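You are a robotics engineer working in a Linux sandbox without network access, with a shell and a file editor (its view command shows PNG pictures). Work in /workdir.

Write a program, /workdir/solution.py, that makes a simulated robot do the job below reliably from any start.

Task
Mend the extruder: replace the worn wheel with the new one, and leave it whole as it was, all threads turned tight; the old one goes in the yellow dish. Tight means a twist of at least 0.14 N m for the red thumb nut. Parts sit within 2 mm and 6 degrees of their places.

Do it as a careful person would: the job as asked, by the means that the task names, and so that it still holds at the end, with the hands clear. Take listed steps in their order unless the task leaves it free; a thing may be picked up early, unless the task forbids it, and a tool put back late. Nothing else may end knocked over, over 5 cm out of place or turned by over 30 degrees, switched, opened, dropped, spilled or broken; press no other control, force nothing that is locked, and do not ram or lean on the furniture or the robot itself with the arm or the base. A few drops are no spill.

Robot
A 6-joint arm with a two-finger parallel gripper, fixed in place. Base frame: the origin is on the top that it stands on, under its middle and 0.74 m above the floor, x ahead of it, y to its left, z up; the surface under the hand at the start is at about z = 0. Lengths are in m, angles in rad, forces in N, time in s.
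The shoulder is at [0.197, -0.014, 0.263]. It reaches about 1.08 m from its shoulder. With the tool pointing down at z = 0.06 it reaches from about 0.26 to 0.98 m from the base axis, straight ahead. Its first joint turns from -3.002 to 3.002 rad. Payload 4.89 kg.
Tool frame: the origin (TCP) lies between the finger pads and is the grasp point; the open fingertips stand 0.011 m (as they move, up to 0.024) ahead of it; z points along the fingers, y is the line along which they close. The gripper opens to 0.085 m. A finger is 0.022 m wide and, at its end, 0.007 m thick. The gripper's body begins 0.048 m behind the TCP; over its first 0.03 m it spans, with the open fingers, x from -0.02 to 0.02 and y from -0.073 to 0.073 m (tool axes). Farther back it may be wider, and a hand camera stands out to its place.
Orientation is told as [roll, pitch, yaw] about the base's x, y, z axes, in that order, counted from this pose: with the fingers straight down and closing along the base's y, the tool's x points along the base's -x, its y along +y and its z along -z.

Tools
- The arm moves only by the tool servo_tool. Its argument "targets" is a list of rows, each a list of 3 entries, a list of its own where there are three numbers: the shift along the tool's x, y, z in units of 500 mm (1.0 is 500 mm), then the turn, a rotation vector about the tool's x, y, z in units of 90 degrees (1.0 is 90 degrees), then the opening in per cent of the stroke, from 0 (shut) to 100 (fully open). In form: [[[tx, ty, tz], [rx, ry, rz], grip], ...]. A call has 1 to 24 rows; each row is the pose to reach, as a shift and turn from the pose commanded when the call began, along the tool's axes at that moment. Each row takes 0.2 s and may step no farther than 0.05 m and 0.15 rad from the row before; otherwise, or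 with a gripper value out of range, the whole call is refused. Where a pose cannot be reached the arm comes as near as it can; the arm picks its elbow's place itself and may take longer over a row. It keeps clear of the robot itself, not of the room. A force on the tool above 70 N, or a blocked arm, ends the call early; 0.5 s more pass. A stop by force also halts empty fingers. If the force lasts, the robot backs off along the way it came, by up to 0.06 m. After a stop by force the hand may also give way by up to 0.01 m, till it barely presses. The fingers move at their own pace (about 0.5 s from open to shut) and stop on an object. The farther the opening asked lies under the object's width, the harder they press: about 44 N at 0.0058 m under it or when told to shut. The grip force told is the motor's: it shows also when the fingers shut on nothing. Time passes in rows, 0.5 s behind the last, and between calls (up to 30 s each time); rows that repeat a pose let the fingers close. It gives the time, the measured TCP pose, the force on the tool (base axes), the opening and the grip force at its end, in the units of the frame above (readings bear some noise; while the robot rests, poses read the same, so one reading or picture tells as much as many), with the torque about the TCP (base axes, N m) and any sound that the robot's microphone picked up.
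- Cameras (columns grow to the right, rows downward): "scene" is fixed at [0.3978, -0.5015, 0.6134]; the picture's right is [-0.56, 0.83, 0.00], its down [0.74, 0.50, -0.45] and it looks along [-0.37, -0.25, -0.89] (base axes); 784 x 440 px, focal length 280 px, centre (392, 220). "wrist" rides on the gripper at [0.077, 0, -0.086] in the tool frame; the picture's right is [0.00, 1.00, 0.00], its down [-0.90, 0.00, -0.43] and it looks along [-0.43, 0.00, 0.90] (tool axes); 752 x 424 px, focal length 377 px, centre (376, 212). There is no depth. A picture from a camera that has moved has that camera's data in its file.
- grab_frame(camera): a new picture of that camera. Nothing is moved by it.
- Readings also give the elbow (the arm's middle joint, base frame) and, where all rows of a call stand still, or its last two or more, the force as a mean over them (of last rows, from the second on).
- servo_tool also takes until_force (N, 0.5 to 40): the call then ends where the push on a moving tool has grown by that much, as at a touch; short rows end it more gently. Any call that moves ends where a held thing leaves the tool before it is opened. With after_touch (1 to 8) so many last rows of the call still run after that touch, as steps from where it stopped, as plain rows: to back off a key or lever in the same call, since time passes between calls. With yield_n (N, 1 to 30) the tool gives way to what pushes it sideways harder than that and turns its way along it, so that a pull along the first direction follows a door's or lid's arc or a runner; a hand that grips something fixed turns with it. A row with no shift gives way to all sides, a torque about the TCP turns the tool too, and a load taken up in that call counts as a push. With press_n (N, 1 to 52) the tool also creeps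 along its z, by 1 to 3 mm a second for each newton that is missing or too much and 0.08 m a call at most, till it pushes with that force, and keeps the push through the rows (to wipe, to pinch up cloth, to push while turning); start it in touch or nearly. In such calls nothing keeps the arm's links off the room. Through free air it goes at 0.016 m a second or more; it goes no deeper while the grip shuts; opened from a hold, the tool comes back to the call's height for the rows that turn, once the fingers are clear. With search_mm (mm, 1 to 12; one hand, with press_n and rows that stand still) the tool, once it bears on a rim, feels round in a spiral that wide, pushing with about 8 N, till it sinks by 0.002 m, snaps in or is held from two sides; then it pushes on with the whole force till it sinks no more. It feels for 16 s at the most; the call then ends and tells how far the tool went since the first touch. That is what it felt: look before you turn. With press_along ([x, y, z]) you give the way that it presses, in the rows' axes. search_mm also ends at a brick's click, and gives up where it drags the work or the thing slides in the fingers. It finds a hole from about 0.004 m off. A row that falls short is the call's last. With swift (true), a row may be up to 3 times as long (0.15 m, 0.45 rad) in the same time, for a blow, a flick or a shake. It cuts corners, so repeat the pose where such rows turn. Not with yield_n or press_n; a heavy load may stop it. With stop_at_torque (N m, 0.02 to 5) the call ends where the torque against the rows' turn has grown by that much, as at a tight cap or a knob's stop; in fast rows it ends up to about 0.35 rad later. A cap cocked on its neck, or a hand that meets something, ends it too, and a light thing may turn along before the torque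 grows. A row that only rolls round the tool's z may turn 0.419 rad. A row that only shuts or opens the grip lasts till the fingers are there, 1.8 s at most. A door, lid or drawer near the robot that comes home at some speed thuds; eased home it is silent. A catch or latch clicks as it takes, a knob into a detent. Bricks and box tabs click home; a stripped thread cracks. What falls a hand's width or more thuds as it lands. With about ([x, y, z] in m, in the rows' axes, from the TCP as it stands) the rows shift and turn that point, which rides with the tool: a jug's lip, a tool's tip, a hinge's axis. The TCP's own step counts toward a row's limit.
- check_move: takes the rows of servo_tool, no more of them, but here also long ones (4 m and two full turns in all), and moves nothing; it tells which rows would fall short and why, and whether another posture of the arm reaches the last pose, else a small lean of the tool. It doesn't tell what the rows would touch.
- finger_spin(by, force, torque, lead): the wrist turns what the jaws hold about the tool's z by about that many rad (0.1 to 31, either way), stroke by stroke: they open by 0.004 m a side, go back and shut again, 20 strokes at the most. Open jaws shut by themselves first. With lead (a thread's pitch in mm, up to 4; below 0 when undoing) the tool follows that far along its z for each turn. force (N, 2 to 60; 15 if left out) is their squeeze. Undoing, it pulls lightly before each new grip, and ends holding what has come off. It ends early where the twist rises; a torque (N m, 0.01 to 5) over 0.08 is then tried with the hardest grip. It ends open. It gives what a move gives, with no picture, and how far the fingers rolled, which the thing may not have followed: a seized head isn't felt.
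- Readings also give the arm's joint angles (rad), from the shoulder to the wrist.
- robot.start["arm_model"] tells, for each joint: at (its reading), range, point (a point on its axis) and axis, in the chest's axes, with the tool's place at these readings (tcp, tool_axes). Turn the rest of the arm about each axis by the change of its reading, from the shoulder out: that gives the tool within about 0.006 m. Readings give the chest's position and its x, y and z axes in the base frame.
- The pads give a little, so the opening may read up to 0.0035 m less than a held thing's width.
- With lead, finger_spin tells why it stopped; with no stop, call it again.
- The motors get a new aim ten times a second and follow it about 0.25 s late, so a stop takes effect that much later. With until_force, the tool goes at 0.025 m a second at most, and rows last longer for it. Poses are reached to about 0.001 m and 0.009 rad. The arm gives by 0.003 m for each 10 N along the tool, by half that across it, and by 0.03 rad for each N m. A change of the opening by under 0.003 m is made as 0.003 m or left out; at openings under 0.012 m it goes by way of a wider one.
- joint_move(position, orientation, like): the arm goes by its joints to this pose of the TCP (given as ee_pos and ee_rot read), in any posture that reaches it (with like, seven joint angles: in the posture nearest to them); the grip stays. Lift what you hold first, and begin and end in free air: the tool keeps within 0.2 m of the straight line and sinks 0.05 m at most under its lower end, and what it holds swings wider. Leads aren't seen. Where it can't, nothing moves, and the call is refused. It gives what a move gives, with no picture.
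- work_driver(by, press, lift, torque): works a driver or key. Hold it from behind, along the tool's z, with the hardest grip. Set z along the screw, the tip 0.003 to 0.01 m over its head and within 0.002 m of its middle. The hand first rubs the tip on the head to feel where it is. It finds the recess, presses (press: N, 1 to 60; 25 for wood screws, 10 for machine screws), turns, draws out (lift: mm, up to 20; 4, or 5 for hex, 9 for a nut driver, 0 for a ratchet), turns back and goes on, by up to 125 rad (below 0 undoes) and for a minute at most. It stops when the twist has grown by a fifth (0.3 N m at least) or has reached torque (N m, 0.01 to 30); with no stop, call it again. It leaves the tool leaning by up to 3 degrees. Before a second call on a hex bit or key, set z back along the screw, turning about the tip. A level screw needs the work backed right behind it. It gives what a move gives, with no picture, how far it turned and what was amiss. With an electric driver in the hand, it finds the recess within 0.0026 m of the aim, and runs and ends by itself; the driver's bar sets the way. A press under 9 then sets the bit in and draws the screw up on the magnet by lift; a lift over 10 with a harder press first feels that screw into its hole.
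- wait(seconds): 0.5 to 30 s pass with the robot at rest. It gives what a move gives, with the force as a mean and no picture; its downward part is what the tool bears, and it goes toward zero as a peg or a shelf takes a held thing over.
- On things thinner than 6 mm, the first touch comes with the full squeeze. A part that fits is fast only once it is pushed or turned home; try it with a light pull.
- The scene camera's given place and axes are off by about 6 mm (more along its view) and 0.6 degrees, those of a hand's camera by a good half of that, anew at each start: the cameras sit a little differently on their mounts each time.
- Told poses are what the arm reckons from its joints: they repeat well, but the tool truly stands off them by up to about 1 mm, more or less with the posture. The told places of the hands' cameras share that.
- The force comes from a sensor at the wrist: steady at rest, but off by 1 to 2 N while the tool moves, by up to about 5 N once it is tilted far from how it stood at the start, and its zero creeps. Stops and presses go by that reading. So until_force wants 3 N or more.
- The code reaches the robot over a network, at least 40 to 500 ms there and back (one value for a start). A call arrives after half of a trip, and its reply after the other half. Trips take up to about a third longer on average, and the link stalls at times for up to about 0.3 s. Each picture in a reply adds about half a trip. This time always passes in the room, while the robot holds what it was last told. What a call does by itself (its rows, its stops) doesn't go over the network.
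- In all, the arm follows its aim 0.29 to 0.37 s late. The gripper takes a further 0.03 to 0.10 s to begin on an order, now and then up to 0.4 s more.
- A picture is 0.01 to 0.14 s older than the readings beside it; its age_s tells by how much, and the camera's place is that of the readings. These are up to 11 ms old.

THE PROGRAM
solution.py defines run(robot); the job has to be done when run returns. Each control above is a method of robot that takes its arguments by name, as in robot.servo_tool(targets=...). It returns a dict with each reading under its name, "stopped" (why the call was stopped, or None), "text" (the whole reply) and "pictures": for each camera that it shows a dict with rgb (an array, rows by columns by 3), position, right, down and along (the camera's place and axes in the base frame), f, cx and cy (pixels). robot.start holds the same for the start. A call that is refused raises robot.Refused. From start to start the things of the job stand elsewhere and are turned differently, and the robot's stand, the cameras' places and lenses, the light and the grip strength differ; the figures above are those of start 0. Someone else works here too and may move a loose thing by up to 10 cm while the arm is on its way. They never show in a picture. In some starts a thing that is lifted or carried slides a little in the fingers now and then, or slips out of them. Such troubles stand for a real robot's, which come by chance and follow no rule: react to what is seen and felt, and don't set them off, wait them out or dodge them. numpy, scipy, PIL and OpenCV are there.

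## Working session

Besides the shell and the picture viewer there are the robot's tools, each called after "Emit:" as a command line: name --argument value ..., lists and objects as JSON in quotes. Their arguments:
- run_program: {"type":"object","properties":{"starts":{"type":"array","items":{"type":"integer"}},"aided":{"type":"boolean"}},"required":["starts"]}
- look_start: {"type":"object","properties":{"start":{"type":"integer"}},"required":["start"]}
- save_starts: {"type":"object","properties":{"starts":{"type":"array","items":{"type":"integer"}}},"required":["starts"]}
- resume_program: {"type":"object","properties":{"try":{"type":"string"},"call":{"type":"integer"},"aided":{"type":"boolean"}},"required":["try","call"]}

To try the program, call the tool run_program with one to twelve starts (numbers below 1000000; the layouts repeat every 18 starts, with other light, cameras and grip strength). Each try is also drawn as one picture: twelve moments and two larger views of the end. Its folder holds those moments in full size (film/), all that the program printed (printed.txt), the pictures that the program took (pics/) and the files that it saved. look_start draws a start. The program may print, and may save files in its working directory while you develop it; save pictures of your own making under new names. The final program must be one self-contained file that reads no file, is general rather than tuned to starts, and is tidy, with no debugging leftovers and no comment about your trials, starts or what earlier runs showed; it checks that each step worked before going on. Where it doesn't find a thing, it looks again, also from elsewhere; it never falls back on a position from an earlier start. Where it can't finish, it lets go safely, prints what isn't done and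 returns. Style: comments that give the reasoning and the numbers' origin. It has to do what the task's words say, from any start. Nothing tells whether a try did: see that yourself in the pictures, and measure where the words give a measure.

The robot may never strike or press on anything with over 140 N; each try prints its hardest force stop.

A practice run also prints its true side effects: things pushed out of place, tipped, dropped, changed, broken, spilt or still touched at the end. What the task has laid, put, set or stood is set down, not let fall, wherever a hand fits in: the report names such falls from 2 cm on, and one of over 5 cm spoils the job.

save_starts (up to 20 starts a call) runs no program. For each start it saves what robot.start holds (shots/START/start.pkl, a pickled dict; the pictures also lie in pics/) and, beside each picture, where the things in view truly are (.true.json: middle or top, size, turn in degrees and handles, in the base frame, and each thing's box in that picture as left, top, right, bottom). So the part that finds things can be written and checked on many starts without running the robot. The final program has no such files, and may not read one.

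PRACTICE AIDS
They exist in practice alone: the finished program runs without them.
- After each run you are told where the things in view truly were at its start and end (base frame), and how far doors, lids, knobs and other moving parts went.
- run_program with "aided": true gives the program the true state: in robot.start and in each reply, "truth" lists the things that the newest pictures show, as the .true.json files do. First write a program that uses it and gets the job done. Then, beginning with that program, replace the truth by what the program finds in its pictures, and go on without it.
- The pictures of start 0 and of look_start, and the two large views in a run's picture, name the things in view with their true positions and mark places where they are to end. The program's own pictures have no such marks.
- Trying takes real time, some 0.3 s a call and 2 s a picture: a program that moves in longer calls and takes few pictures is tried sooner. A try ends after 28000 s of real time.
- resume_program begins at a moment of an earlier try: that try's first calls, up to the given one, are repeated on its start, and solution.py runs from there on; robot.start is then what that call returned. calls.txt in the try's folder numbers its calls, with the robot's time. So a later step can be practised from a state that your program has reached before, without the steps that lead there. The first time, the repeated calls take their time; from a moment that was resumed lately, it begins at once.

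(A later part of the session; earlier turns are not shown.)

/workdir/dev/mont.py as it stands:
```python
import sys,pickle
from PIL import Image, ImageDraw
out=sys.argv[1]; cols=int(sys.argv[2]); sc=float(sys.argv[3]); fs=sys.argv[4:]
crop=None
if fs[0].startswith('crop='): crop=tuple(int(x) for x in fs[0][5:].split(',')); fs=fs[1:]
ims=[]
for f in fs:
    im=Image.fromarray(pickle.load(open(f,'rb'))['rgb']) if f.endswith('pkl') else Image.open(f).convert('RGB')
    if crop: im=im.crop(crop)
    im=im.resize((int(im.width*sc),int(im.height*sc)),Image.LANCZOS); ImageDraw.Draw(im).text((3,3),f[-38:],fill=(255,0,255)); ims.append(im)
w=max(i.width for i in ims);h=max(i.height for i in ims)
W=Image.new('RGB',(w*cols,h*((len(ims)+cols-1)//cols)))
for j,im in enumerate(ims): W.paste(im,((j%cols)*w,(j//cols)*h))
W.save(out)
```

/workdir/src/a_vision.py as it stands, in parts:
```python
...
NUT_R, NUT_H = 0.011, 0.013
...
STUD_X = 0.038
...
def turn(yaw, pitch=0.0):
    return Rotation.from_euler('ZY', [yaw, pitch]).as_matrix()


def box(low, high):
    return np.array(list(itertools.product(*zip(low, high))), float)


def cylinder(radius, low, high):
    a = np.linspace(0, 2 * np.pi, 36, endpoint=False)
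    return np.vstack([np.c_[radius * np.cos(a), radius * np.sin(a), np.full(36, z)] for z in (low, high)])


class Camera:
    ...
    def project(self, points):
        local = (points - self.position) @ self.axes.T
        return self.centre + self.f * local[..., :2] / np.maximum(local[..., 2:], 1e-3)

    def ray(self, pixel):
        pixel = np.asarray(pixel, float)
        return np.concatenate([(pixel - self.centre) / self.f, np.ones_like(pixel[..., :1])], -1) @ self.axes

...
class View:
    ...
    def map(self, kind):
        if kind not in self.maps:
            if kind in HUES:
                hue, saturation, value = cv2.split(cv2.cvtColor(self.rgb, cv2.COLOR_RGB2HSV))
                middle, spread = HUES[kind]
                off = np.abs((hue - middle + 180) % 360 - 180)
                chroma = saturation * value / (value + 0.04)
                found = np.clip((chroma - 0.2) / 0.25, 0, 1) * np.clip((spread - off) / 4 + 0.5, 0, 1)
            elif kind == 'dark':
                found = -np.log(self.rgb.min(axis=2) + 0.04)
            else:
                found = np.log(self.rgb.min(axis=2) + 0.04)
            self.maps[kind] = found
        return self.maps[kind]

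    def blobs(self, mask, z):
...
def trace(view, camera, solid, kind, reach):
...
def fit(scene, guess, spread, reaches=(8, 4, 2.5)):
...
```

```bash
cd /workdir; cat > dev/ov.py <<'E'
import numpy as np, cv2
from PIL import Image
def overlay(view, items, trace, crop=None, k=4, reach=2.5, gamma=0.6):
    rgb=(np.asarray(view.picture['rgb'])/255.)**gamma
    im=cv2.resize((rgb*255).astype(np.uint8),None,fx=k,fy=k,interpolation=cv2.INTER_CUBIC); allp=[]
    for cam,solid,kind in items:
        p=cam.project(solid); allp.append(p)
        cv2.polylines(im,[cv2.convexHull(np.round((p+.5)*k-.5).astype(np.int32))],True,(0,255,0),1)
        if kind:
            b,n,e,s=trace(view,cam,solid,kind,reach)
            for q,w in zip(e,s): cv2.circle(im,tuple(np.round((q+.5)*k-.5).astype(int)),2,(255,255,0) if w>.5 else (0,120,255),-1)
    if crop is None:
        p=np.vstack(allp); crop=np.r_[p.min(0)-15,p.max(0)+15].clip(0).astype(int)
    return im[crop[1]*k:crop[3]*k,crop[0]*k:crop[2]*k]
def sheet(ims,cols,out):
    w=max(i.shape[1] for i in ims);h=max(i.shape[0] for i in ims)
    W=Image.new('RGB',(w*cols,h*((len(ims)+cols-1)//cols)))
    for j,im in enumerate(ims): W.paste(Image.fromarray(im),((j%cols)*w,(j//cols)*h))
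    W.save(out)
E
cat > dev/t4.py <<'E'
import sys; sys.path.insert(0,'src'); sys.path.insert(0,'dev')
from a_vision import *
from ov import *
import pickle
def model(x, r=NUT_R):
    R=turn(x[2]); o=np.array([x[0],x[1],0])
    return [((cylinder(r,.092,.092+NUT_H)+[s*STUD_X,0,0])@R.T+o,'red') for s in(-1,1)]+[(box([-.05,-.023,.083],[.05,.023,.092])@R.T+o,'dark')]
ims=[]
for n,h in ((10,'v0'),(6,'v7')):
    run=f'runs/014_start{n}'; x=pickle.load(open(run+'/cal.pk','rb')); v=View(pickle.load(open(f'{run}/{h}.pkl','rb')),x[3:])
    ims.append(overlay(v,[(v.camera,s,k) for s,k in model(x)],trace,k=4))
sheet(ims,1,'/tmp/m1.png')
E
python3 dev/t4.py
```

```text
(no output)
```

View /tmp/m1.png

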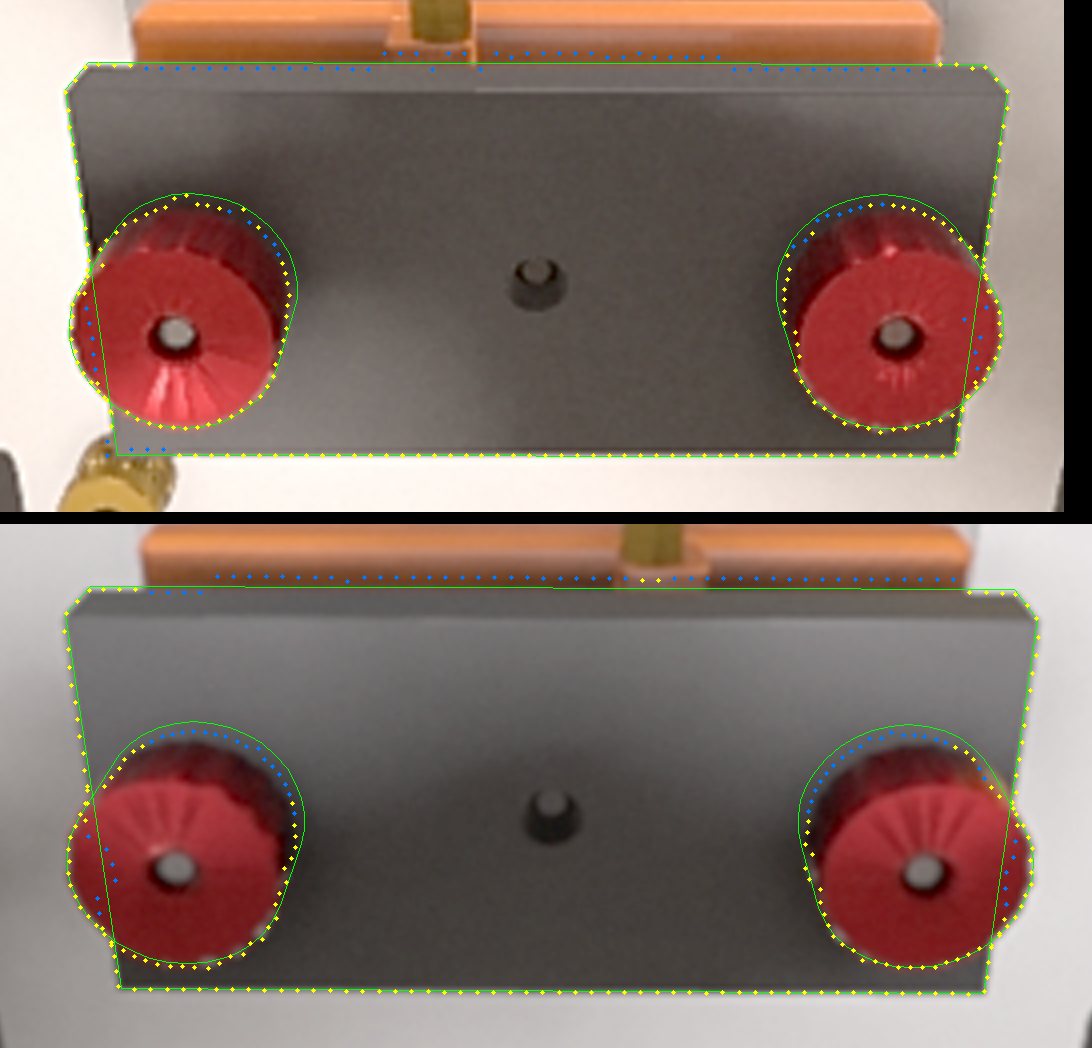

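```bash
cd /workdir; sed -i "s/found = -np.log(self.rgb.min(axis=2) + 0.04)/found = -np.log(self.rgb.max(axis=2) + 0.04)/" src/a_vision.py; cat > dev/t5.py <<'E'
import sys; sys.path.insert(0,'src'); sys.path.insert(0,'dev')
from a_vision import *
import pickle,glob
np.set_printoptions(suppress=True,linewidth=200)
def model(x):
    R=turn(x[2]); o=np.array([x[0],x[1],0]); r,lo,hi,sx,cl,cw,cb,ol,ow,ob,ot=x[9:]
    return [((cylinder(r,lo,hi)+[s*sx,0,0])@R.T+o,'red') for s in(-1,1)]+[(box([-cl,-cw,cb],[cl,cw,.092])@R.T+o,'dark')]
for run in sorted(glob.glob('runs/014_start*')):
    V=[View(pickle.load(open(f'{run}/{h}.pkl','rb'))) for h in ['h2']+['v%d'%i for i in range(8)]]
    x0=pickle.load(open(run+'/cal.pk','rb'))[:9]
    def scene(x):
        M=model(x); return [(v,cam,s,kk) for v in V for cam in [Camera(v.picture,x[3:9])] for s,kk in M]
    x,m=fit(scene,[*x0,.011,.095,.105,.038,.05,.023,.083,0,0,0,0],[.005,.005,.05,.003,.003,.004,.006,.006,.006]+[.002]*3+[1e-6]+[.001]*7,(5,4,2.5,2.5))
    print(run[-7:],np.round((x[:2]-x0[:2])*1e3,2),np.round(x[3:6]*1e3,2),np.round(x[9:16]*1e3,2),np.round(m.reshape(-1,3).mean(0),2))
E
python3 dev/t5.py; python3 dev/mont.py /tmp/m1.png 2 3 crop=560,20,752,160 runs/006_start0/d7.pkl runs/006_start0/d9.pkl;  python3 dev/mont.py /tmp/m2.png 3 0.8 runs/003_start0/*.pkl; ls runs/003_start0 runs/002_start0
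```

```text
start10 [0.03 0.  ] [-0.86  4.61 -7.07] [ 10.7   95.62 105.18  38.    49.93  22.87  83.  ] [0.86 0.92 0.88]
start17 [ 0.01 -0.01] [ 1.27 -2.27  9.28] [ 10.74  95.42 104.93  38.    49.95  22.87  82.71] [0.86 0.94 0.82]
_start2 [0.03 0.01] [-1.4  -0.05 -1.35] [ 10.68  95.39 105.08  38.    49.93  22.82  82.59] [0.82 0.9  0.82]
_start3 [-0.02 -0.01] [ 2.42 -0.5   0.45] [ 10.68  95.15 104.83  38.    49.92  22.83  82.28] [0.87 0.91 0.83]
_start4 [-0.03 -0.03] [ 2.69 -0.9  -0.42] [ 10.64  95.26 105.08  38.    49.97  22.9   82.6 ] [0.82 0.93 0.74]
_start5 [ 0.01 -0.04] [ 0.04  1.96 -0.77] [ 10.72  95.43 104.82  38.    49.8   22.71  82.11] [0.85 0.89 0.86]
_start6 [-0.02 -0.02] [ 2.09  0.36 -1.69] [ 10.66  95.37 104.94  38.    49.88  22.72  81.72] [0.78 0.9  0.73]
_start8 [-0.02  0.01] [ 1.73 -0.96  0.08] [ 10.68  95.21 104.87  38.    49.92  22.85  82.49] [0.89 0.94 0.85]
runs/002_start0:
a0.pkl
a1.pkl
a2.pkl
a3.pkl
a4.pkl
a5.pkl
a6.pkl
calls.txt
film
film.png
pics
printed.txt
solution.py

runs/003_start0:
b0.pkl
b1.pkl
b2.pkl
b2s.pkl
b3.pkl
calls.txt
film
film.png
pics
printed.txt
solution.py
w00.pkl
w18.pkl
w22.pkl
w34.pkl
w46.pkl
w60.pkl
```

View /tmp/m2.png

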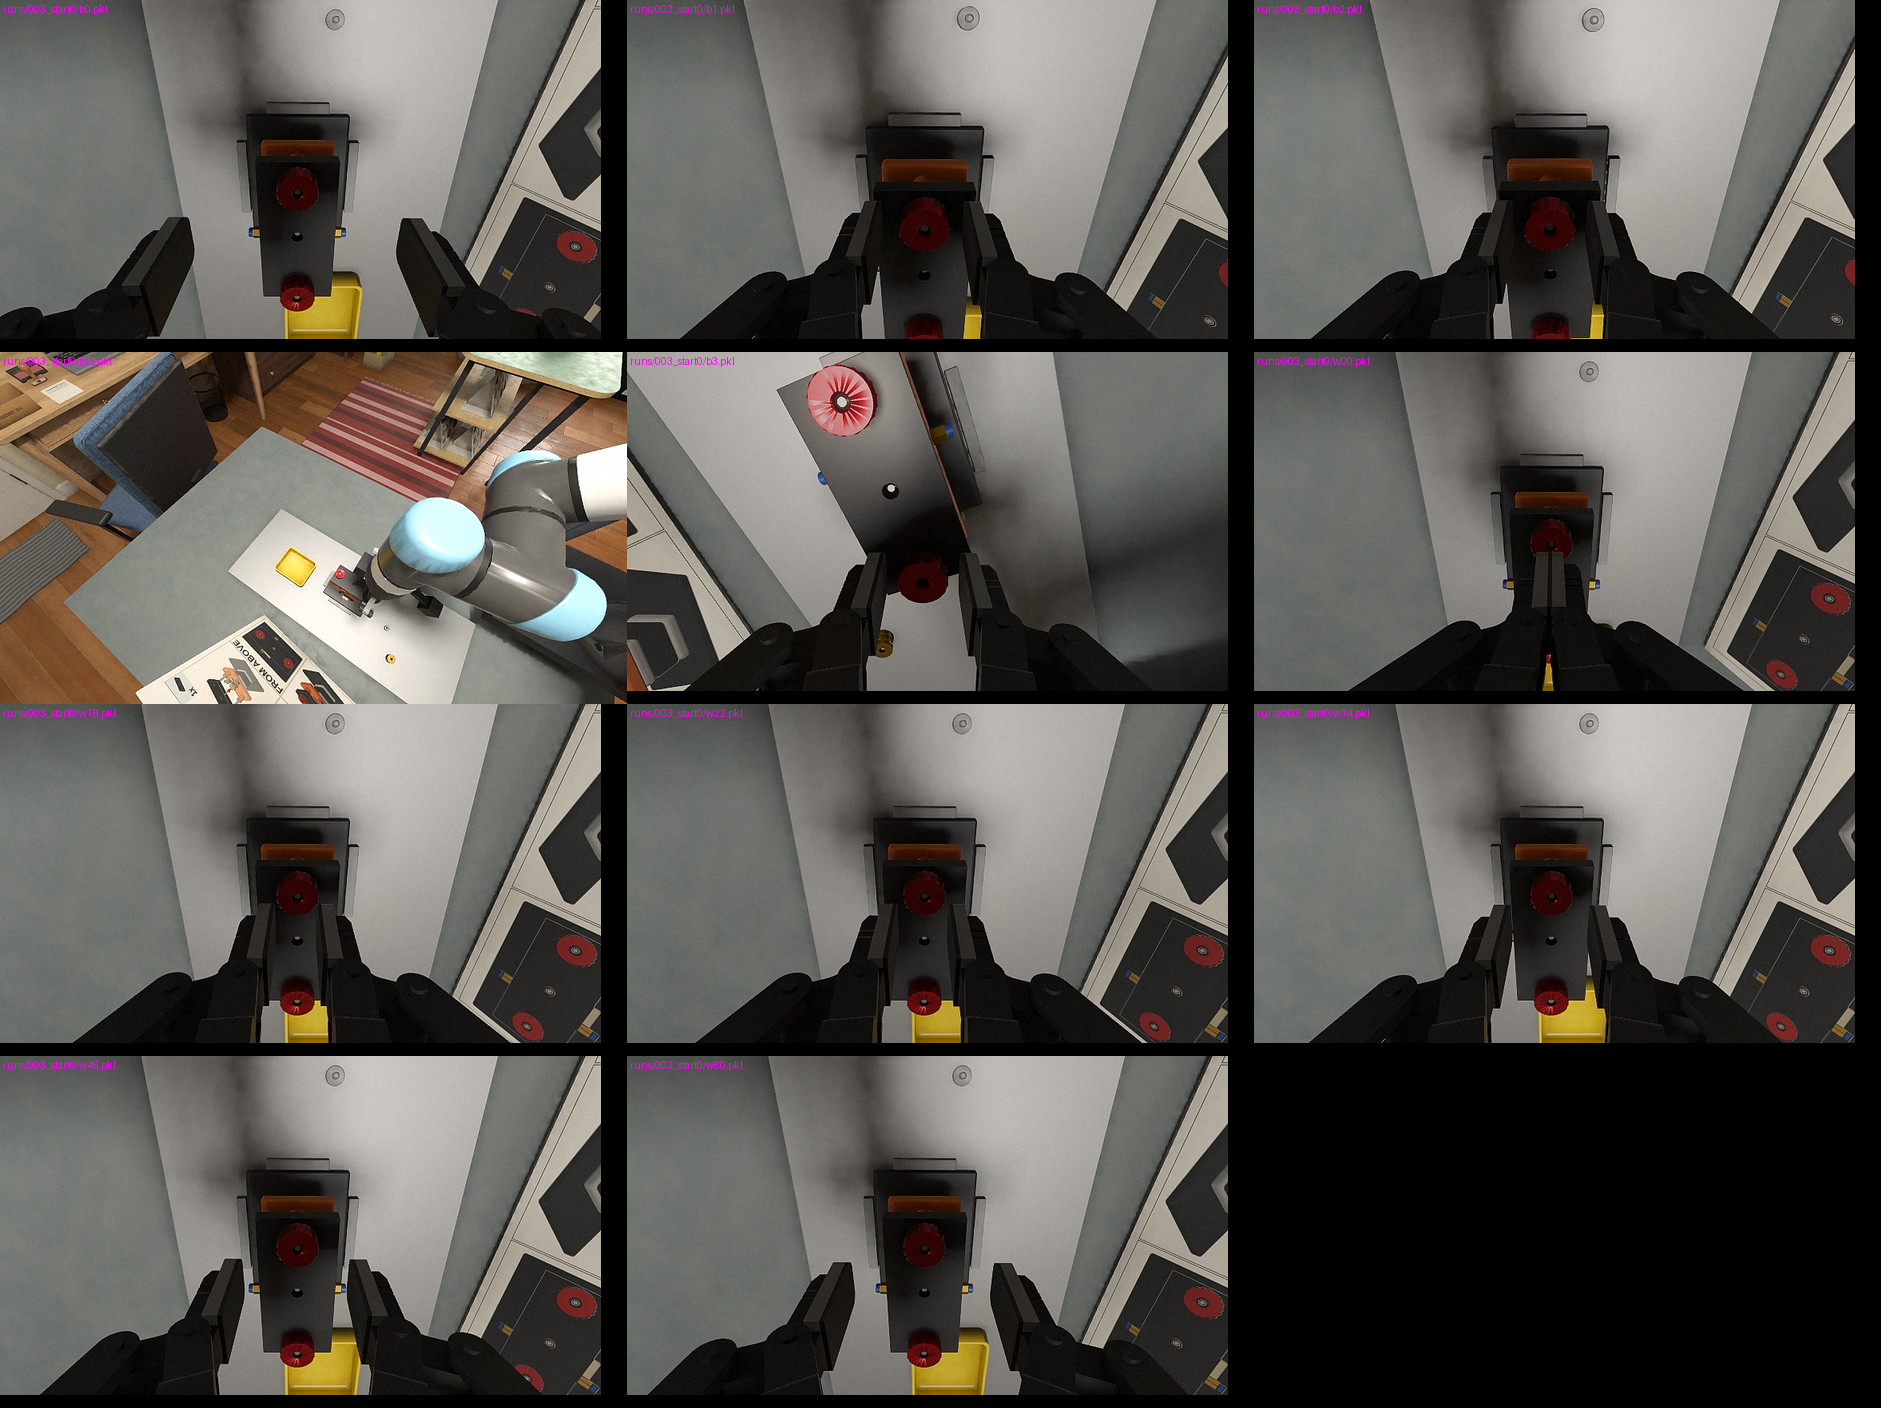

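```bash
cd /workdir; cat > dev/t6.py <<'E'
import sys; sys.path.insert(0,'src'); sys.path.insert(0,'dev')
from a_vision import *
from ov import *
import pickle,glob
np.set_printoptions(suppress=True,linewidth=200)
L=lambda f: pickle.load(open(f,'rb'))
def place(s,x): return s@turn(x[2]).T+[x[0],x[1],0]
def model(x):
    return [(place(cylinder(.0107,.0953,.105)+[s*STUD_X,0,0],x),'red') for s in(-1,1)]+[(place(box([-.0499,-.0229,.0828],[.0499,.0229,.092]),x),'dark')]
V=[View(L(f)) for f in sorted(glob.glob('runs/002_start0/a*.pkl'))+['runs/003_start0/b0.pkl']]
for v in V: print(np.round(v.camera.position,3),np.round(v.camera.axes[2],2))
def scene(x):
    M=model(x); return [(v,cam,s,kk) for v in V for cam in [Camera(v.picture,x[3:9])] for s,kk in M]
x,m=fit(scene,[.25,-.49,-np.pi/2,0,0,0,0,0,0],[.005,.005,.05,.003,.003,.004,.006,.006,.006],(20,10,4,2.5,2.5))
print(np.round(x*1e3,2),np.round(m,2)); pickle.dump(x,open('runs/cal0.pk','wb')); mount=x[3:]
V=[View(L(f'runs/006_start0/d{i}.pkl'),mount) for i in (4,5,6,7,8,9)]
def m2(x):
    return [(place(box([-x[3],-x[4],x[5]],[x[3],x[4],x[6]]),x),'orange')]+[(place(cylinder(x[7],.083,x[8])+[s*STUD_X,0,0],x),'bright') for s in(-1,1)]
y,m=fit(lambda x:[(v,v.camera,s,k) for v in V for s,k in m2(x)],[*x[:3],.05,.023,.057,.065,.0025,.103],[.003,.003,.03]+[.002]*6,(10,5,2.5,2.5))
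print(np.round(y*1e3,2),np.round(m.reshape(-1,3),2))
sheet([overlay(v,[(v.camera,s,k) for s,k in m2(y)],trace,k=2) for v in V],3,'/tmp/m1.png')
E
python3 dev/t6.py
```

```text
[ 0.173 -0.49   0.415] [ 0.43  0.   -0.9 ]
[ 0.173 -0.49   0.285] [ 0.43  0.   -0.9 ]
[ 0.172 -0.489  0.22 ] [ 0.44  0.   -0.9 ]
[ 0.103 -0.49   0.203] [ 0.43 -0.   -0.9 ]
[ 0.202 -0.36   0.153] [ 0.43  0.   -0.9 ]
[ 0.143 -0.36   0.152] [ 0.43 -0.   -0.9 ]
[ 0.25  -0.414  0.272] [-0.   -0.43 -0.9 ]
[ 0.25  -0.375  0.236] [ 0.   -0.43 -0.9 ]
[  250.38  -489.85 -1570.96     1.06     0.4     -4.54     2.73    -7.05     3.45] [0.75 0.71 0.85 0.98 0.93 0.74 0.95 0.97 0.88 1.   0.77 0.79 0.   0.   0.1  0.   0.   0.7  0.88 0.93 0.68 0.98 0.98 0.91]
[  249.78  -490.48 -1563.33    49.65    22.82    55.17    64.23     2.44   101.01] [[0.82 0.78 0.8 ]
 [0.79 0.   0.81]
 [0.84 0.83 0.92]
 [0.68 0.41 0.41]
 [0.84 0.56 0.44]
 [0.63 0.41 0.51]]
```

View /tmp/m1.png

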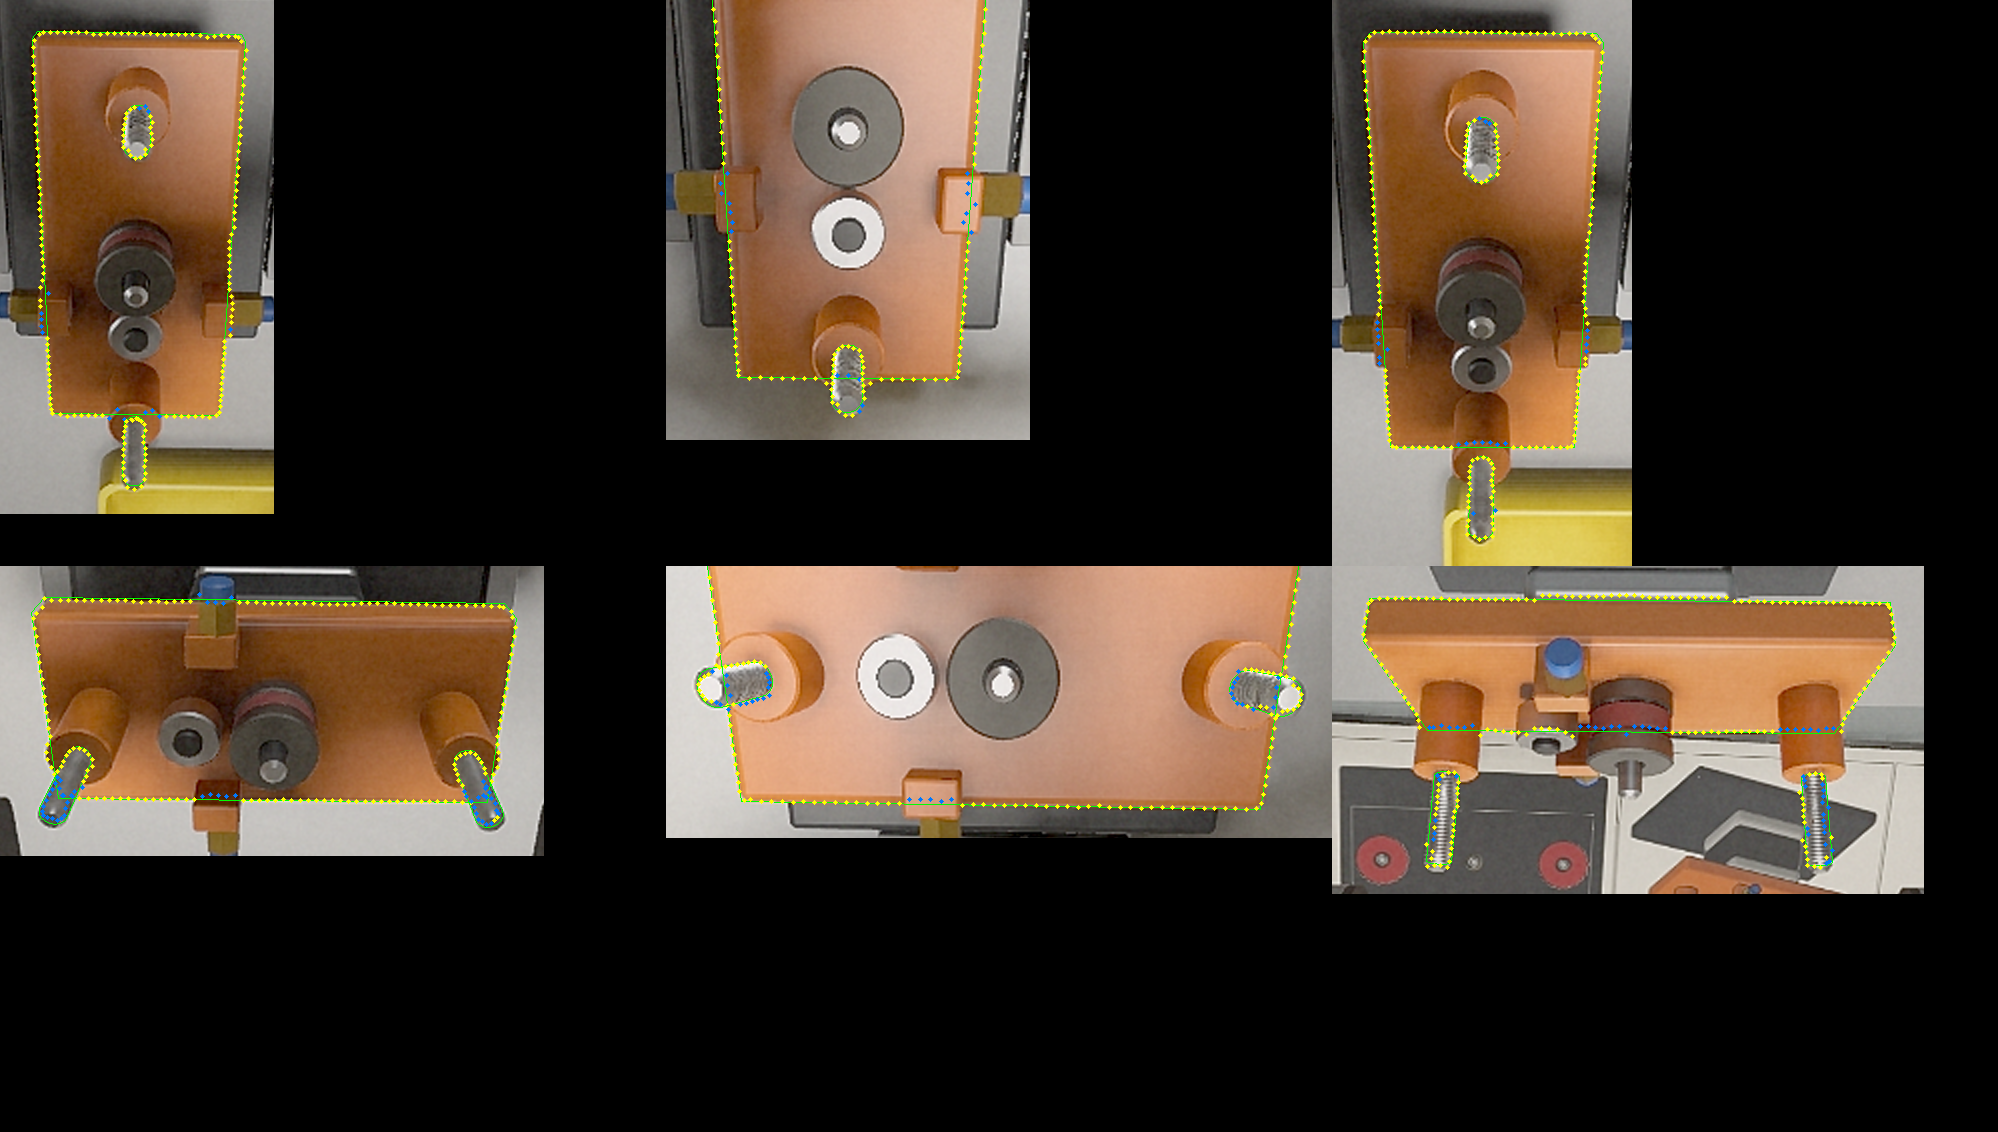

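```bash
cd /workdir; cat > dev/t7.py <<'E'
import sys; sys.path.insert(0,'src'); sys.path.insert(0,'dev')
from a_vision import *
from ov import *
import pickle,glob
L=lambda f: pickle.load(open(f,'rb'))
mount=L('runs/cal0.pk')[3:]
R0=np.diag([-1.,1,-1])
def tip(w): return np.interp(w,[0,.022,.034,.046,.06,.085],[.0242,.024,.0231,.0215,.0187,.011])
def fingers(w):
    t=tip(w); h=w/2; out=[]
    for s in(-1,1):
        for a in (box([-.011,h,t-.038],[.011,h+.0075,t]), box([-.0075,h+.007,t-.038],[.0075,h+.016,t-.005]),np.vstack([box([-.014,h+.002,t-.05],[.014,h+.02,t-.034]),box([-.02,.012,-.085],[.02,.03,-.07])]),np.vstack([box([-.014,h+.012,t-.04],[.014,h+.03,t-.026]),box([-.014,.04,-.085],[.014,.073,-.055])])):
            out.append(a*[1,s,1])
    return out
ims=[]
for f in ['w00','w22','w34','w46','w60','b0']:
    d=L(f'runs/003_start0/{f}.pkl'); v=View(d,mount); R=Rotation.from_euler('xyz',d['ee_rot']).as_matrix()@R0
    print(d['width'])
    ims.append(overlay(v,[(v.camera,s@R.T+d['ee_pos'],None) for s in fingers(d['width'])],trace,crop=[0,220,460,424],k=2,gamma=.45))
sheet(ims,2,'/tmp/m1.png')
E
python3 dev/t7.py
```

```text
Traceback (most recent call last):
  File "/workdir/dev/t7.py", line 18, in <module>
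    print(d['width'])
          ~^^^^^^^^^
KeyError: 'width'
```

View /tmp/m1.png

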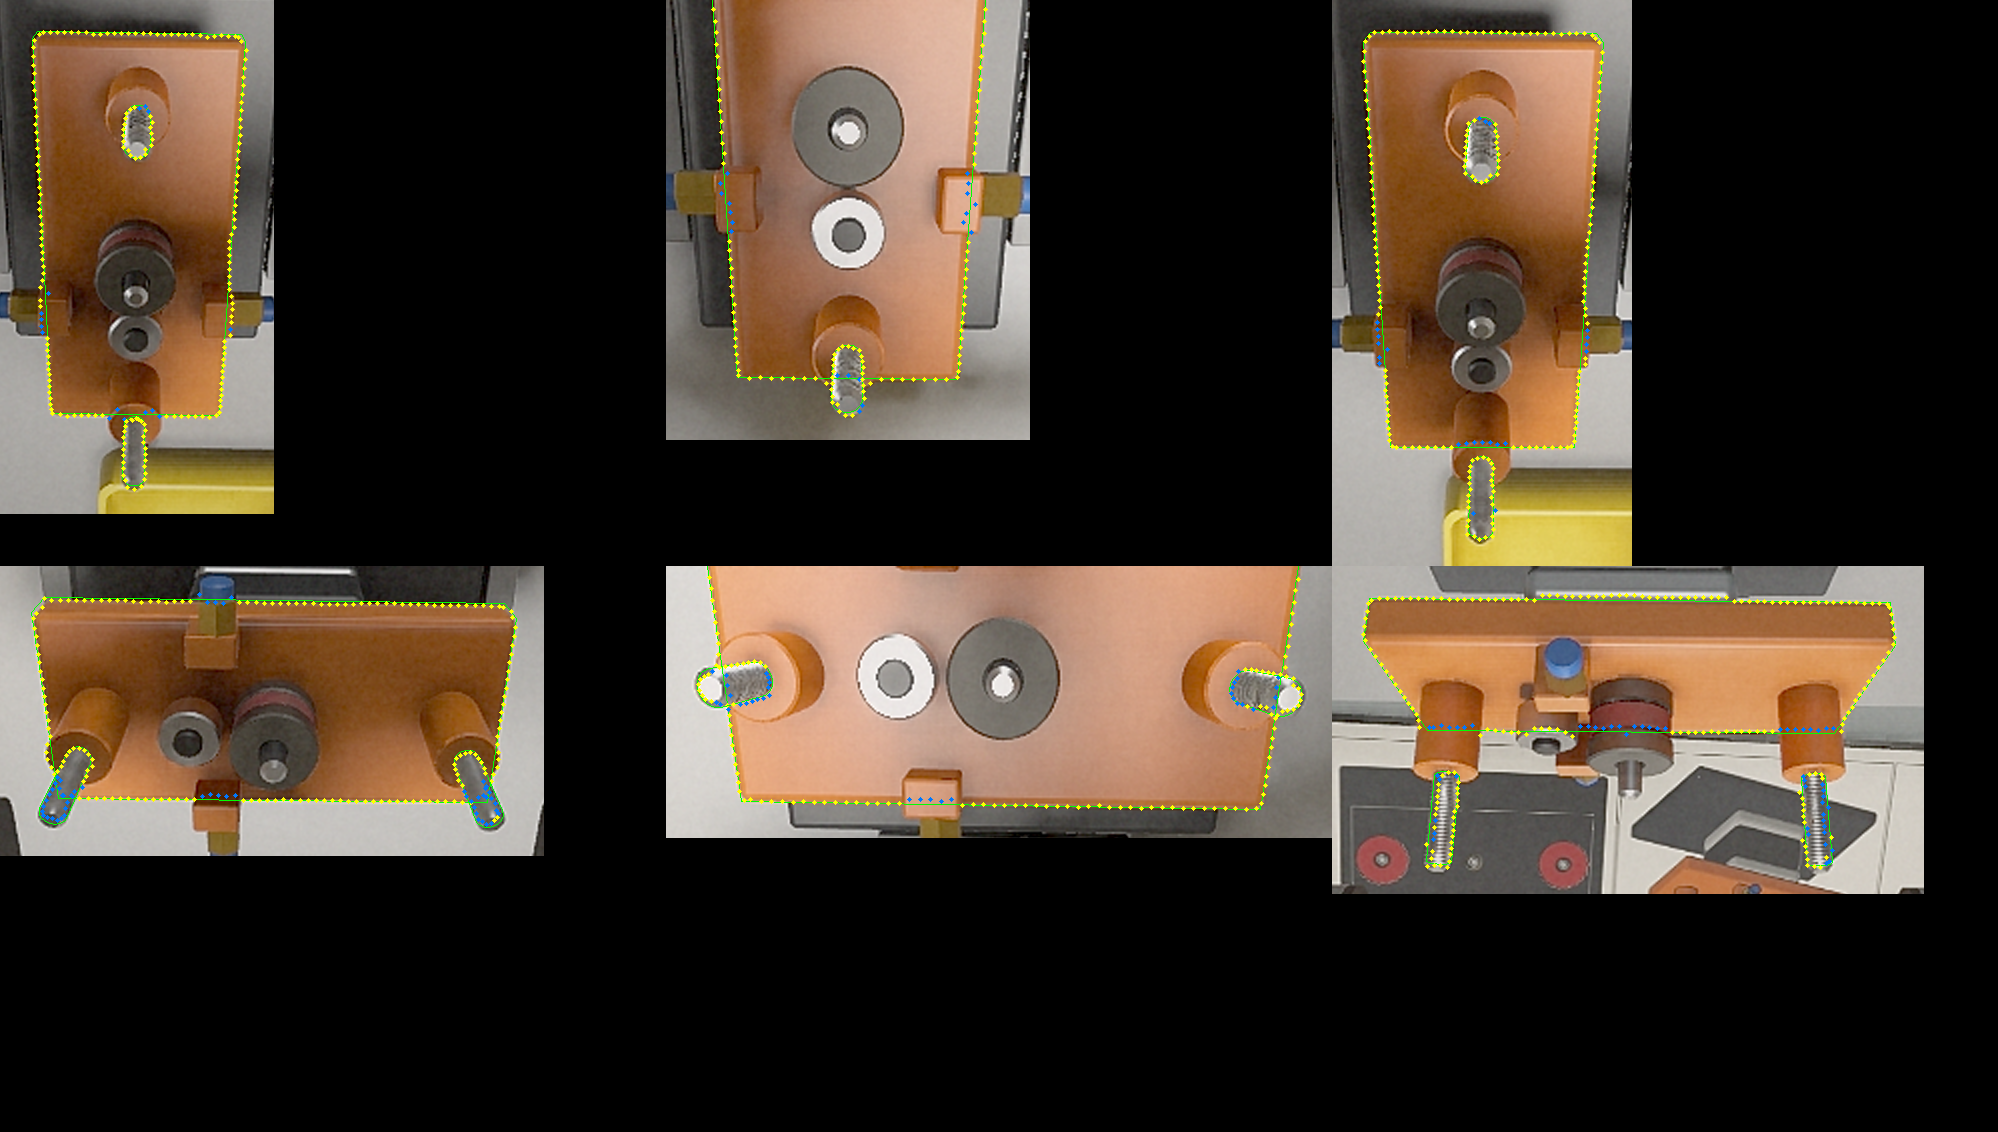

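```bash
cd /workdir; sed -i "s/    print(d\['width'\])/    d['width']=int(f[1:])\/1000 if f[0]=='w' else .085/" dev/t7.py; python3 dev/t7.py && echo ok
```

```text
ok
```

View /tmp/m1.png

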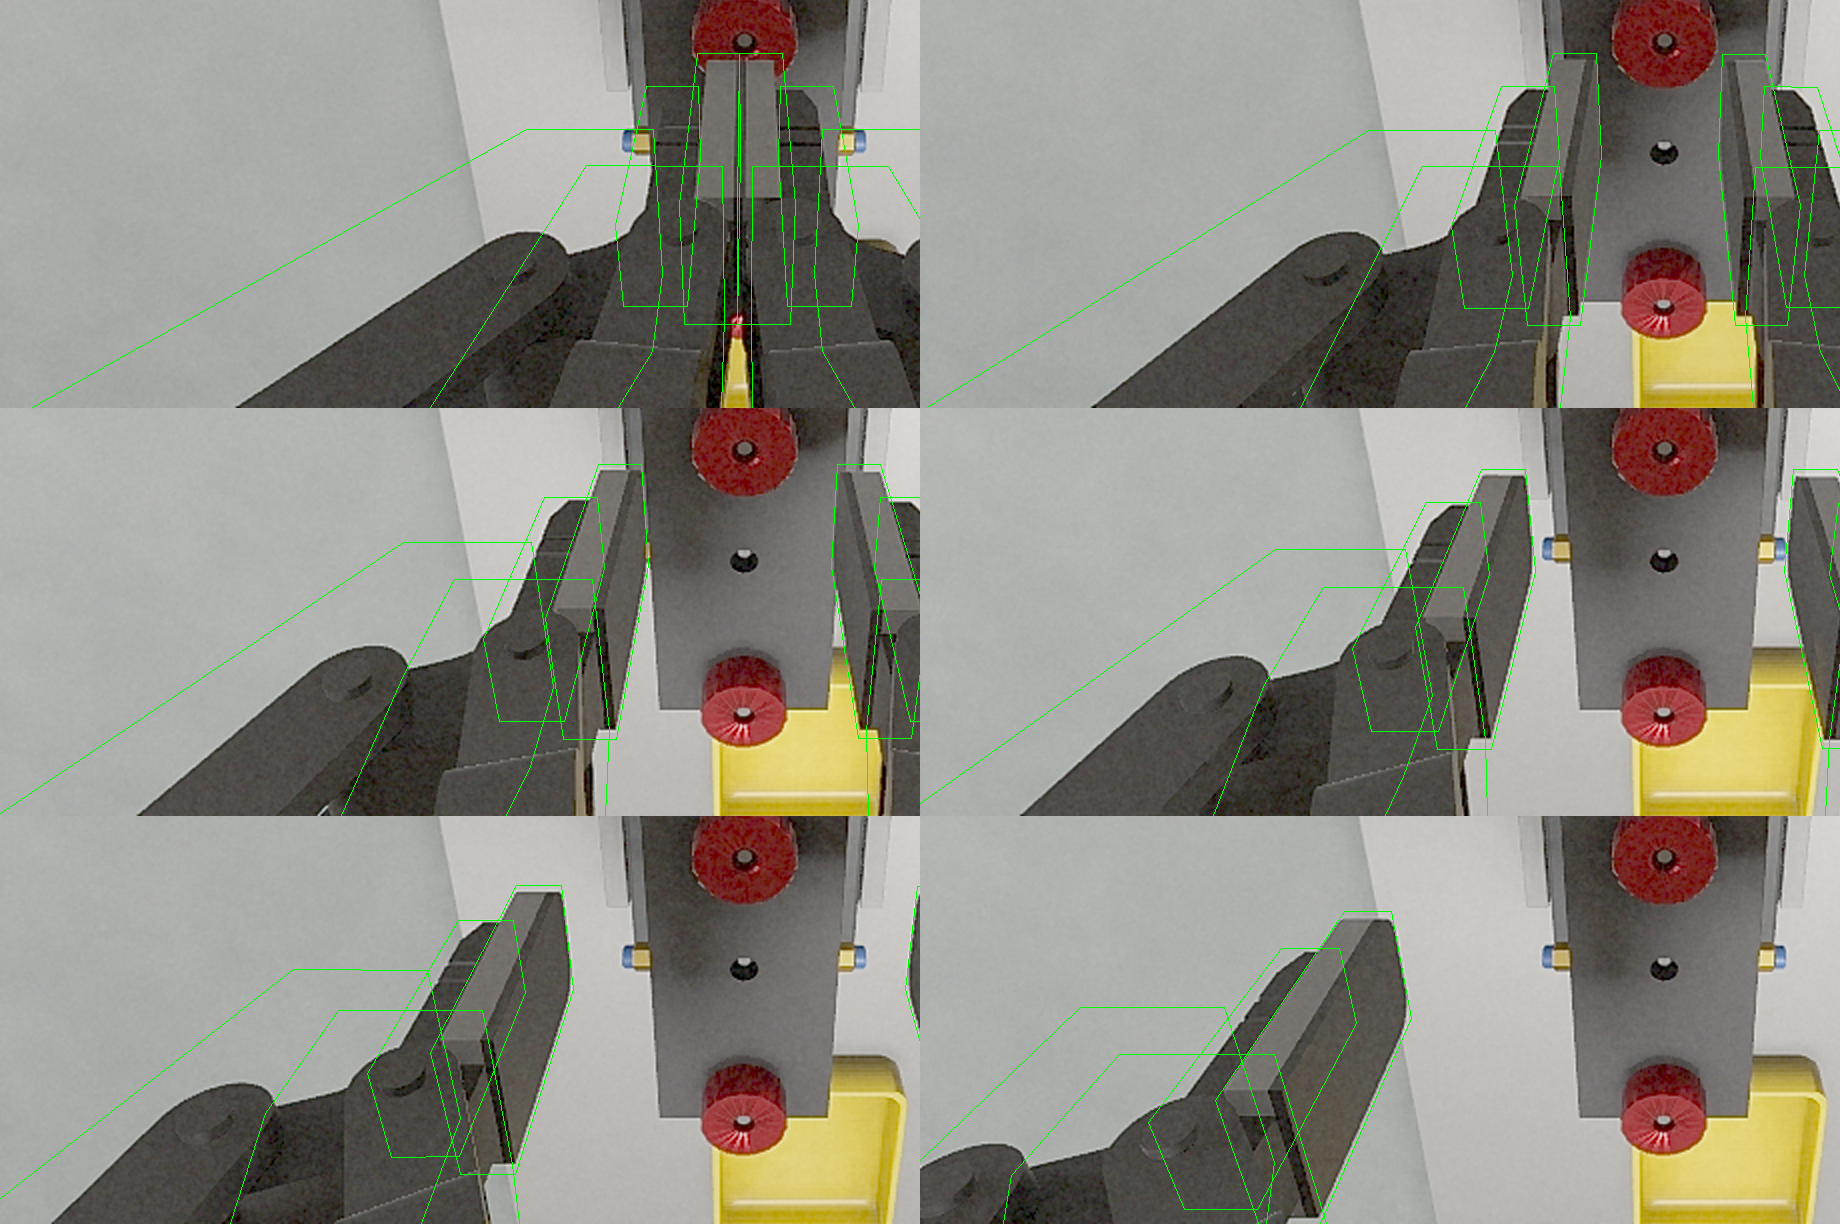

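```bash
cd /workdir; df -h . | tail -1; du -sh runs; ls runs/014_start5/pics | head -4; cat runs/014_start5/pics/*02*.json | head -c 600; echo; grep -h "stop\|twist\|come off" runs/005_start0/printed.txt runs/013_start0/printed.txt | cut -c1-420 | head -12; python3 - <<'E'
import pickle
s=pickle.load(open('shots/0/start.pkl','rb')); print(s['arm_model']); print([k for k in s])
E
```

```text
/dev/vda        252G  1.9G   80G   3% /
351M	runs
000_scene.json
000_scene.png
000_wrist.json
000_wrist.png
{"position": [0.5388, 0.0506, 0.5051], "right": [-0.0002, 1.0, 0.0006], "down": [0.9022, -0.0002, 0.4312], "along": [0.4312, 0.0006, -0.9022], "f": 377.2, "cx": 376.0, "cy": 212.0, "age_s": 0.021}{"position": [0.336, -0.2462, 0.2257], "right": [0.7075, 0.7067, 0.0009], "down": [0.6382, -0.6395, 0.4287], "along": [0.3035, -0.3028, -0.9035], "f": 377.2, "cx": 376.0, "cy": 212.0, "age_s": 0.02}{"position": [0.3602, -0.2232, 0.2956], "right": [1.0, 0.0002, 0.0011], "down": [-0.0003, -0.9033, 0.4291], "along": [0.001, -0.4291, -0.9033], "f": 377.2, "cx": 376.0, "cy": 212.0, "age_s": 0.017}{"positio
## go | t: 218.3 | ee_pos: [0.1901, -0.3695, 0.0353] | ee_rot: [0.003, -0.002, -1.571] | wrist_force: [-0.2, -0.9, 0.5] | torque: [0.07, -0.05, 0.01] | gripper_width: 0.022 | finger_force: 43.8 | joints allow a turn about the tool's z of: [2.967, -2.967] | stopped in row 7: the force on the tool changed by as much as was asked; the commanded pose now lies on the row's line, as far along as the tool got | STOP: stoppe
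## spin | t: 409.0 | ee_pos: [0.2507, -0.5288, 0.1284] | ee_rot: [0.001, 0.001, 1.225] | wrist_force: [0.0, -0.4, -0.2] | torque: [0.05, -0.02, 0.0] | gripper_width: 0.022 | finger_force: 43.5 | fingers rolled: -9.425 | strokes: 4 | stopped: it has come off its thread and is still held | STOP: it has come off its thread and is still held
## go | t: 420.2 | ee_pos: [0.1898, -0.3089, 0.0351] | ee_rot: [-0.005, -0.004, -1.567] | wrist_force: [0.0, -0.5, 1.9] | torque: [0.13, 0.02, -0.01] | gripper_width: 0.022 | finger_force: 43.7 | joints allow a turn about the tool's z of: [2.967, -2.967] | stopped in row 8: the force on the tool changed by as much as was asked; the commanded pose now lies on the row's line, as far along as the tool got | STOP: stoppe
# cover 529.6 [0.2503, -0.4908, 0.1067] [-0.004, -0.003, -1.564] F [0.2, -0.1, 1.4] T [-0.02, 0.01, 0.02] w 0.046 43.5 | stopped in row 18: the force on the tool changed by as much as was asked; the commanded pose now lies on the row's line, as far along as the tool got
# nut 548.0 [0.25, -0.452, 0.1235] [0.002, -0.004, -1.573] F [-0.7, 0.6, 1.0] T [-0.04, -0.15, -0.01] w 0.022 43.8 | stopped in row 18: the force on the tool changed by as much as was asked; the commanded pose now lies on the row's line, as far along as the tool got
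# spin 712.0 [0.2503, -0.452, 0.1179] [-0.002, -0.001, -2.519] F [-0.22, -0.68, 0.48] T [0.08, -0.05, -0.01] w 0.0331 0.0 | fingers rolled: 1.449 | strokes: 3 | stopped: the twist at the wrist rose to the torque asked for
{'at': [-1.66836, 0.07784, 0.0, 1.69245, 1.77064, 1.57097, -1.66976], 'range': [[-2.96706, 2.96706], [-1.65806, 1.95477], [0.0, 0.0], [0.03491, 2.86234], [-1.15192, 4.76475], [-2.96706, 2.96706], [-3.05433, 3.05433]], 'point': [[0.06, 0.0, 0.0], [0.1973, -0.0135, 0.0], [0.1973, -0.0135, 0.0], [0.0637, -0.0336, 0.4237], [0.0263, -0.416, 0.3461], [0.1527, -0.4284, 0.3461], [0.1429, -0.5279, 0.2461]], 'axis': [[0.0, 0.0, 1.0], [0.9952, -0.0975, 0.0], [0.0, 0.0, 0.0], [0.9952, -0.0975, 0.0], [-0.9952, 0.0975, 0.0], [0.0975, 0.9952, -0.0004], [-0.0001, -0.0003, -1.0]], 'slides': [False, False, False, False, False, False, False], 'tcp': [0.1429, -0.528, 0.1041], 'tool_axes': [[-1.0, -0.0013, 0.0001], [-0.0013, 1.0, -0.0003], [-0.0001, -0.0003, -1.0]]}
['stopped', 'text', 't', 'ee_pos', 'ee_rot', 'wrist_force', 'torque', 'gripper_width', 'finger_force', 'joint angles', 'elbow', 'chest position', 'chest axes', 'pictures', 'arm_model']
```

```bash
cd /workdir; cat > dev/t8.py <<'E'
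import sys; sys.path.insert(0,'src'); sys.path.insert(0,'dev')
from a_vision import *
from ov import *
import pickle,glob
np.set_printoptions(suppress=True,linewidth=200)
L=lambda f: pickle.load(open(f,'rb'))
def place(s,x): return s@turn(x[2]).T+[x[0],x[1],0]
for run in sorted(glob.glob('runs/014_start*')):
    x=L(run+'/cal.pk'); D=[L(f'{run}/v{i}.pkl') for i in (0,2,3,5,7)]; V=[View(d,x[3:]) for d in D]
    # blue cap on the -ey side
    A=np.zeros((3,3)); b=np.zeros(3)
    for v in V[:3]:
        g=place(np.array([.0105,-.031,.071]),x); B=min(v.blobs(v.map('blue')>.5,.071),key=lambda q:np.linalg.norm(q['place']-g))
        r=v.camera.ray(B['pixel']); r/=np.linalg.norm(r); M=np.eye(3)-np.outer(r,r); A+=M; b+=M@v.camera.position
    cap=turn(x[2]).T@(np.linalg.solve(A,b)-[x[0],x[1],0])
    T=[t for d in D+[L(run+'/h2.pkl')] for t in d['truth']]; w=[t for t in T if t['name']=='new wheel'][0]['centre']; ds=[t for t in T if t['name']=='yellow dish'][0]
    V=[View(L(f'{run}/{h}.pkl'),x[3:]) for h in ('h2','v1','w0','w1')]
    y,m=fit(lambda y:[(v,v.camera,cylinder(y[2],y[3],y[4])+[y[0],y[1],0],'brass') for v in V],[w[0],w[1],.009,.009,.025],[.002]*5,(6,3,2.5))
    V=[View(L(f'{run}/{h}.pkl'),x[3:]) for h in ('h1','h2','v1','v4','v6')]; c=ds['centre']
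    def dish(z):
        a=np.linspace(0,2*np.pi,32,endpoint=False)+.01
        ring=lambda l,w,r,h: np.c_[np.sign(np.cos(a))*(l-r)+r*np.cos(a),np.sign(np.sin(a))*(w-r)+r*np.sin(a),np.full(32,h)]
        return place(np.vstack([ring(z[3],z[4],z[5],z[6]),ring(z[3]-z[7],z[4]-z[7],z[5],.009)]),z)
    z,m2=fit(lambda z:[(v,v.camera,dish(z),'yellow') for v in V],[c[0],c[1],np.radians(ds['yaw']),.045,.0375,.008,.031,.003],[.002,.002,.03]+[.003]*5,(6,3,2.5))
    print(run[-7:],np.round(cap*1e3,1),'wheel',np.round((y-[w[0],w[1],0,0,0])*1e3,1),np.round(m,2),'dish',ds['size'],np.round(z[3:]*1e3,1),np.round(m2,2))
E
python3 dev/t8.py
```

```text
start10 [ 11.1 -32.2  72.4] wheel [-0.9 -0.2  9.  10.5 25.1] [1.   1.   0.84 0.88] dish [0.09, 0.075, 0.022] [44.5 38.2  7.3 28.9  1.6] [0.64 0.75 0.98 1.   0.91]
start17 [ 11.2 -32.1  72.4] wheel [-0.3 -0.   8.9 10.1 25.1] [1.   1.   0.86 0.93] dish [0.09, 0.075, 0.022] [45.1 37.6  6.4 27.2  1.4] [0.53 0.98 0.99 0.96 0.93]
_start2 [ 11.1 -32.1  72.5] wheel [ 0.4 -0.5  8.9  9.8 24.6] [1.   1.   0.97 0.92] dish [0.09, 0.075, 0.022] [42.3 35.3  1.1 30.7 -1.1] [0.97 0.97 0.91 0.94 0.87]
_start3 [ 11.1 -32.2  72.2] wheel [ 0.4  0.5  8.9  8.9 24.5] [0.96 1.   0.88 0.82] dish [0.09, 0.075, 0.022] [45.3 37.8  8.2 29.6  1.2] [0.95 0.98 0.96 0.98 1.  ]
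_start4 [ 11.  -31.9  72.9] wheel [ 0.1  0.8  8.9 10.2 25.4] [1.   1.   0.88 0.97] dish [0.09, 0.075, 0.022] [45.6 38.2  8.6 27.9  1.1] [0.57 0.54 0.82 0.98 0.97]
_start5 [ 11.  -32.6  72.8] wheel [ 0.3 -0.2  8.5  9.7 26. ] [1.   0.89 0.84 0.74] dish [0.09, 0.075, 0.022] [45.4 38.5  8.1 28.5  1.3] [0.55 0.9  0.81 0.9  1.  ]
_start6 [15.3 -7.9 58.9] wheel [ 0.4  0.2  8.7 10.1 25.7] [1.   1.   0.88 0.94] dish [0.09, 0.075, 0.022] [45.3 37.7  7.1 27.7  2.1] [0.92 1.   1.   0.6  0.95]
_start8 [ 11.2 -31.9  72.2] wheel [ 1.4 -1.   8.9 10.2 25.6] [1.  1.  0.7 0.8] dish [0.09, 0.075, 0.022] [44.3 38.3  7.5 29.1  1.4] [0.55 0.75 0.82 0.96 0.98]
```

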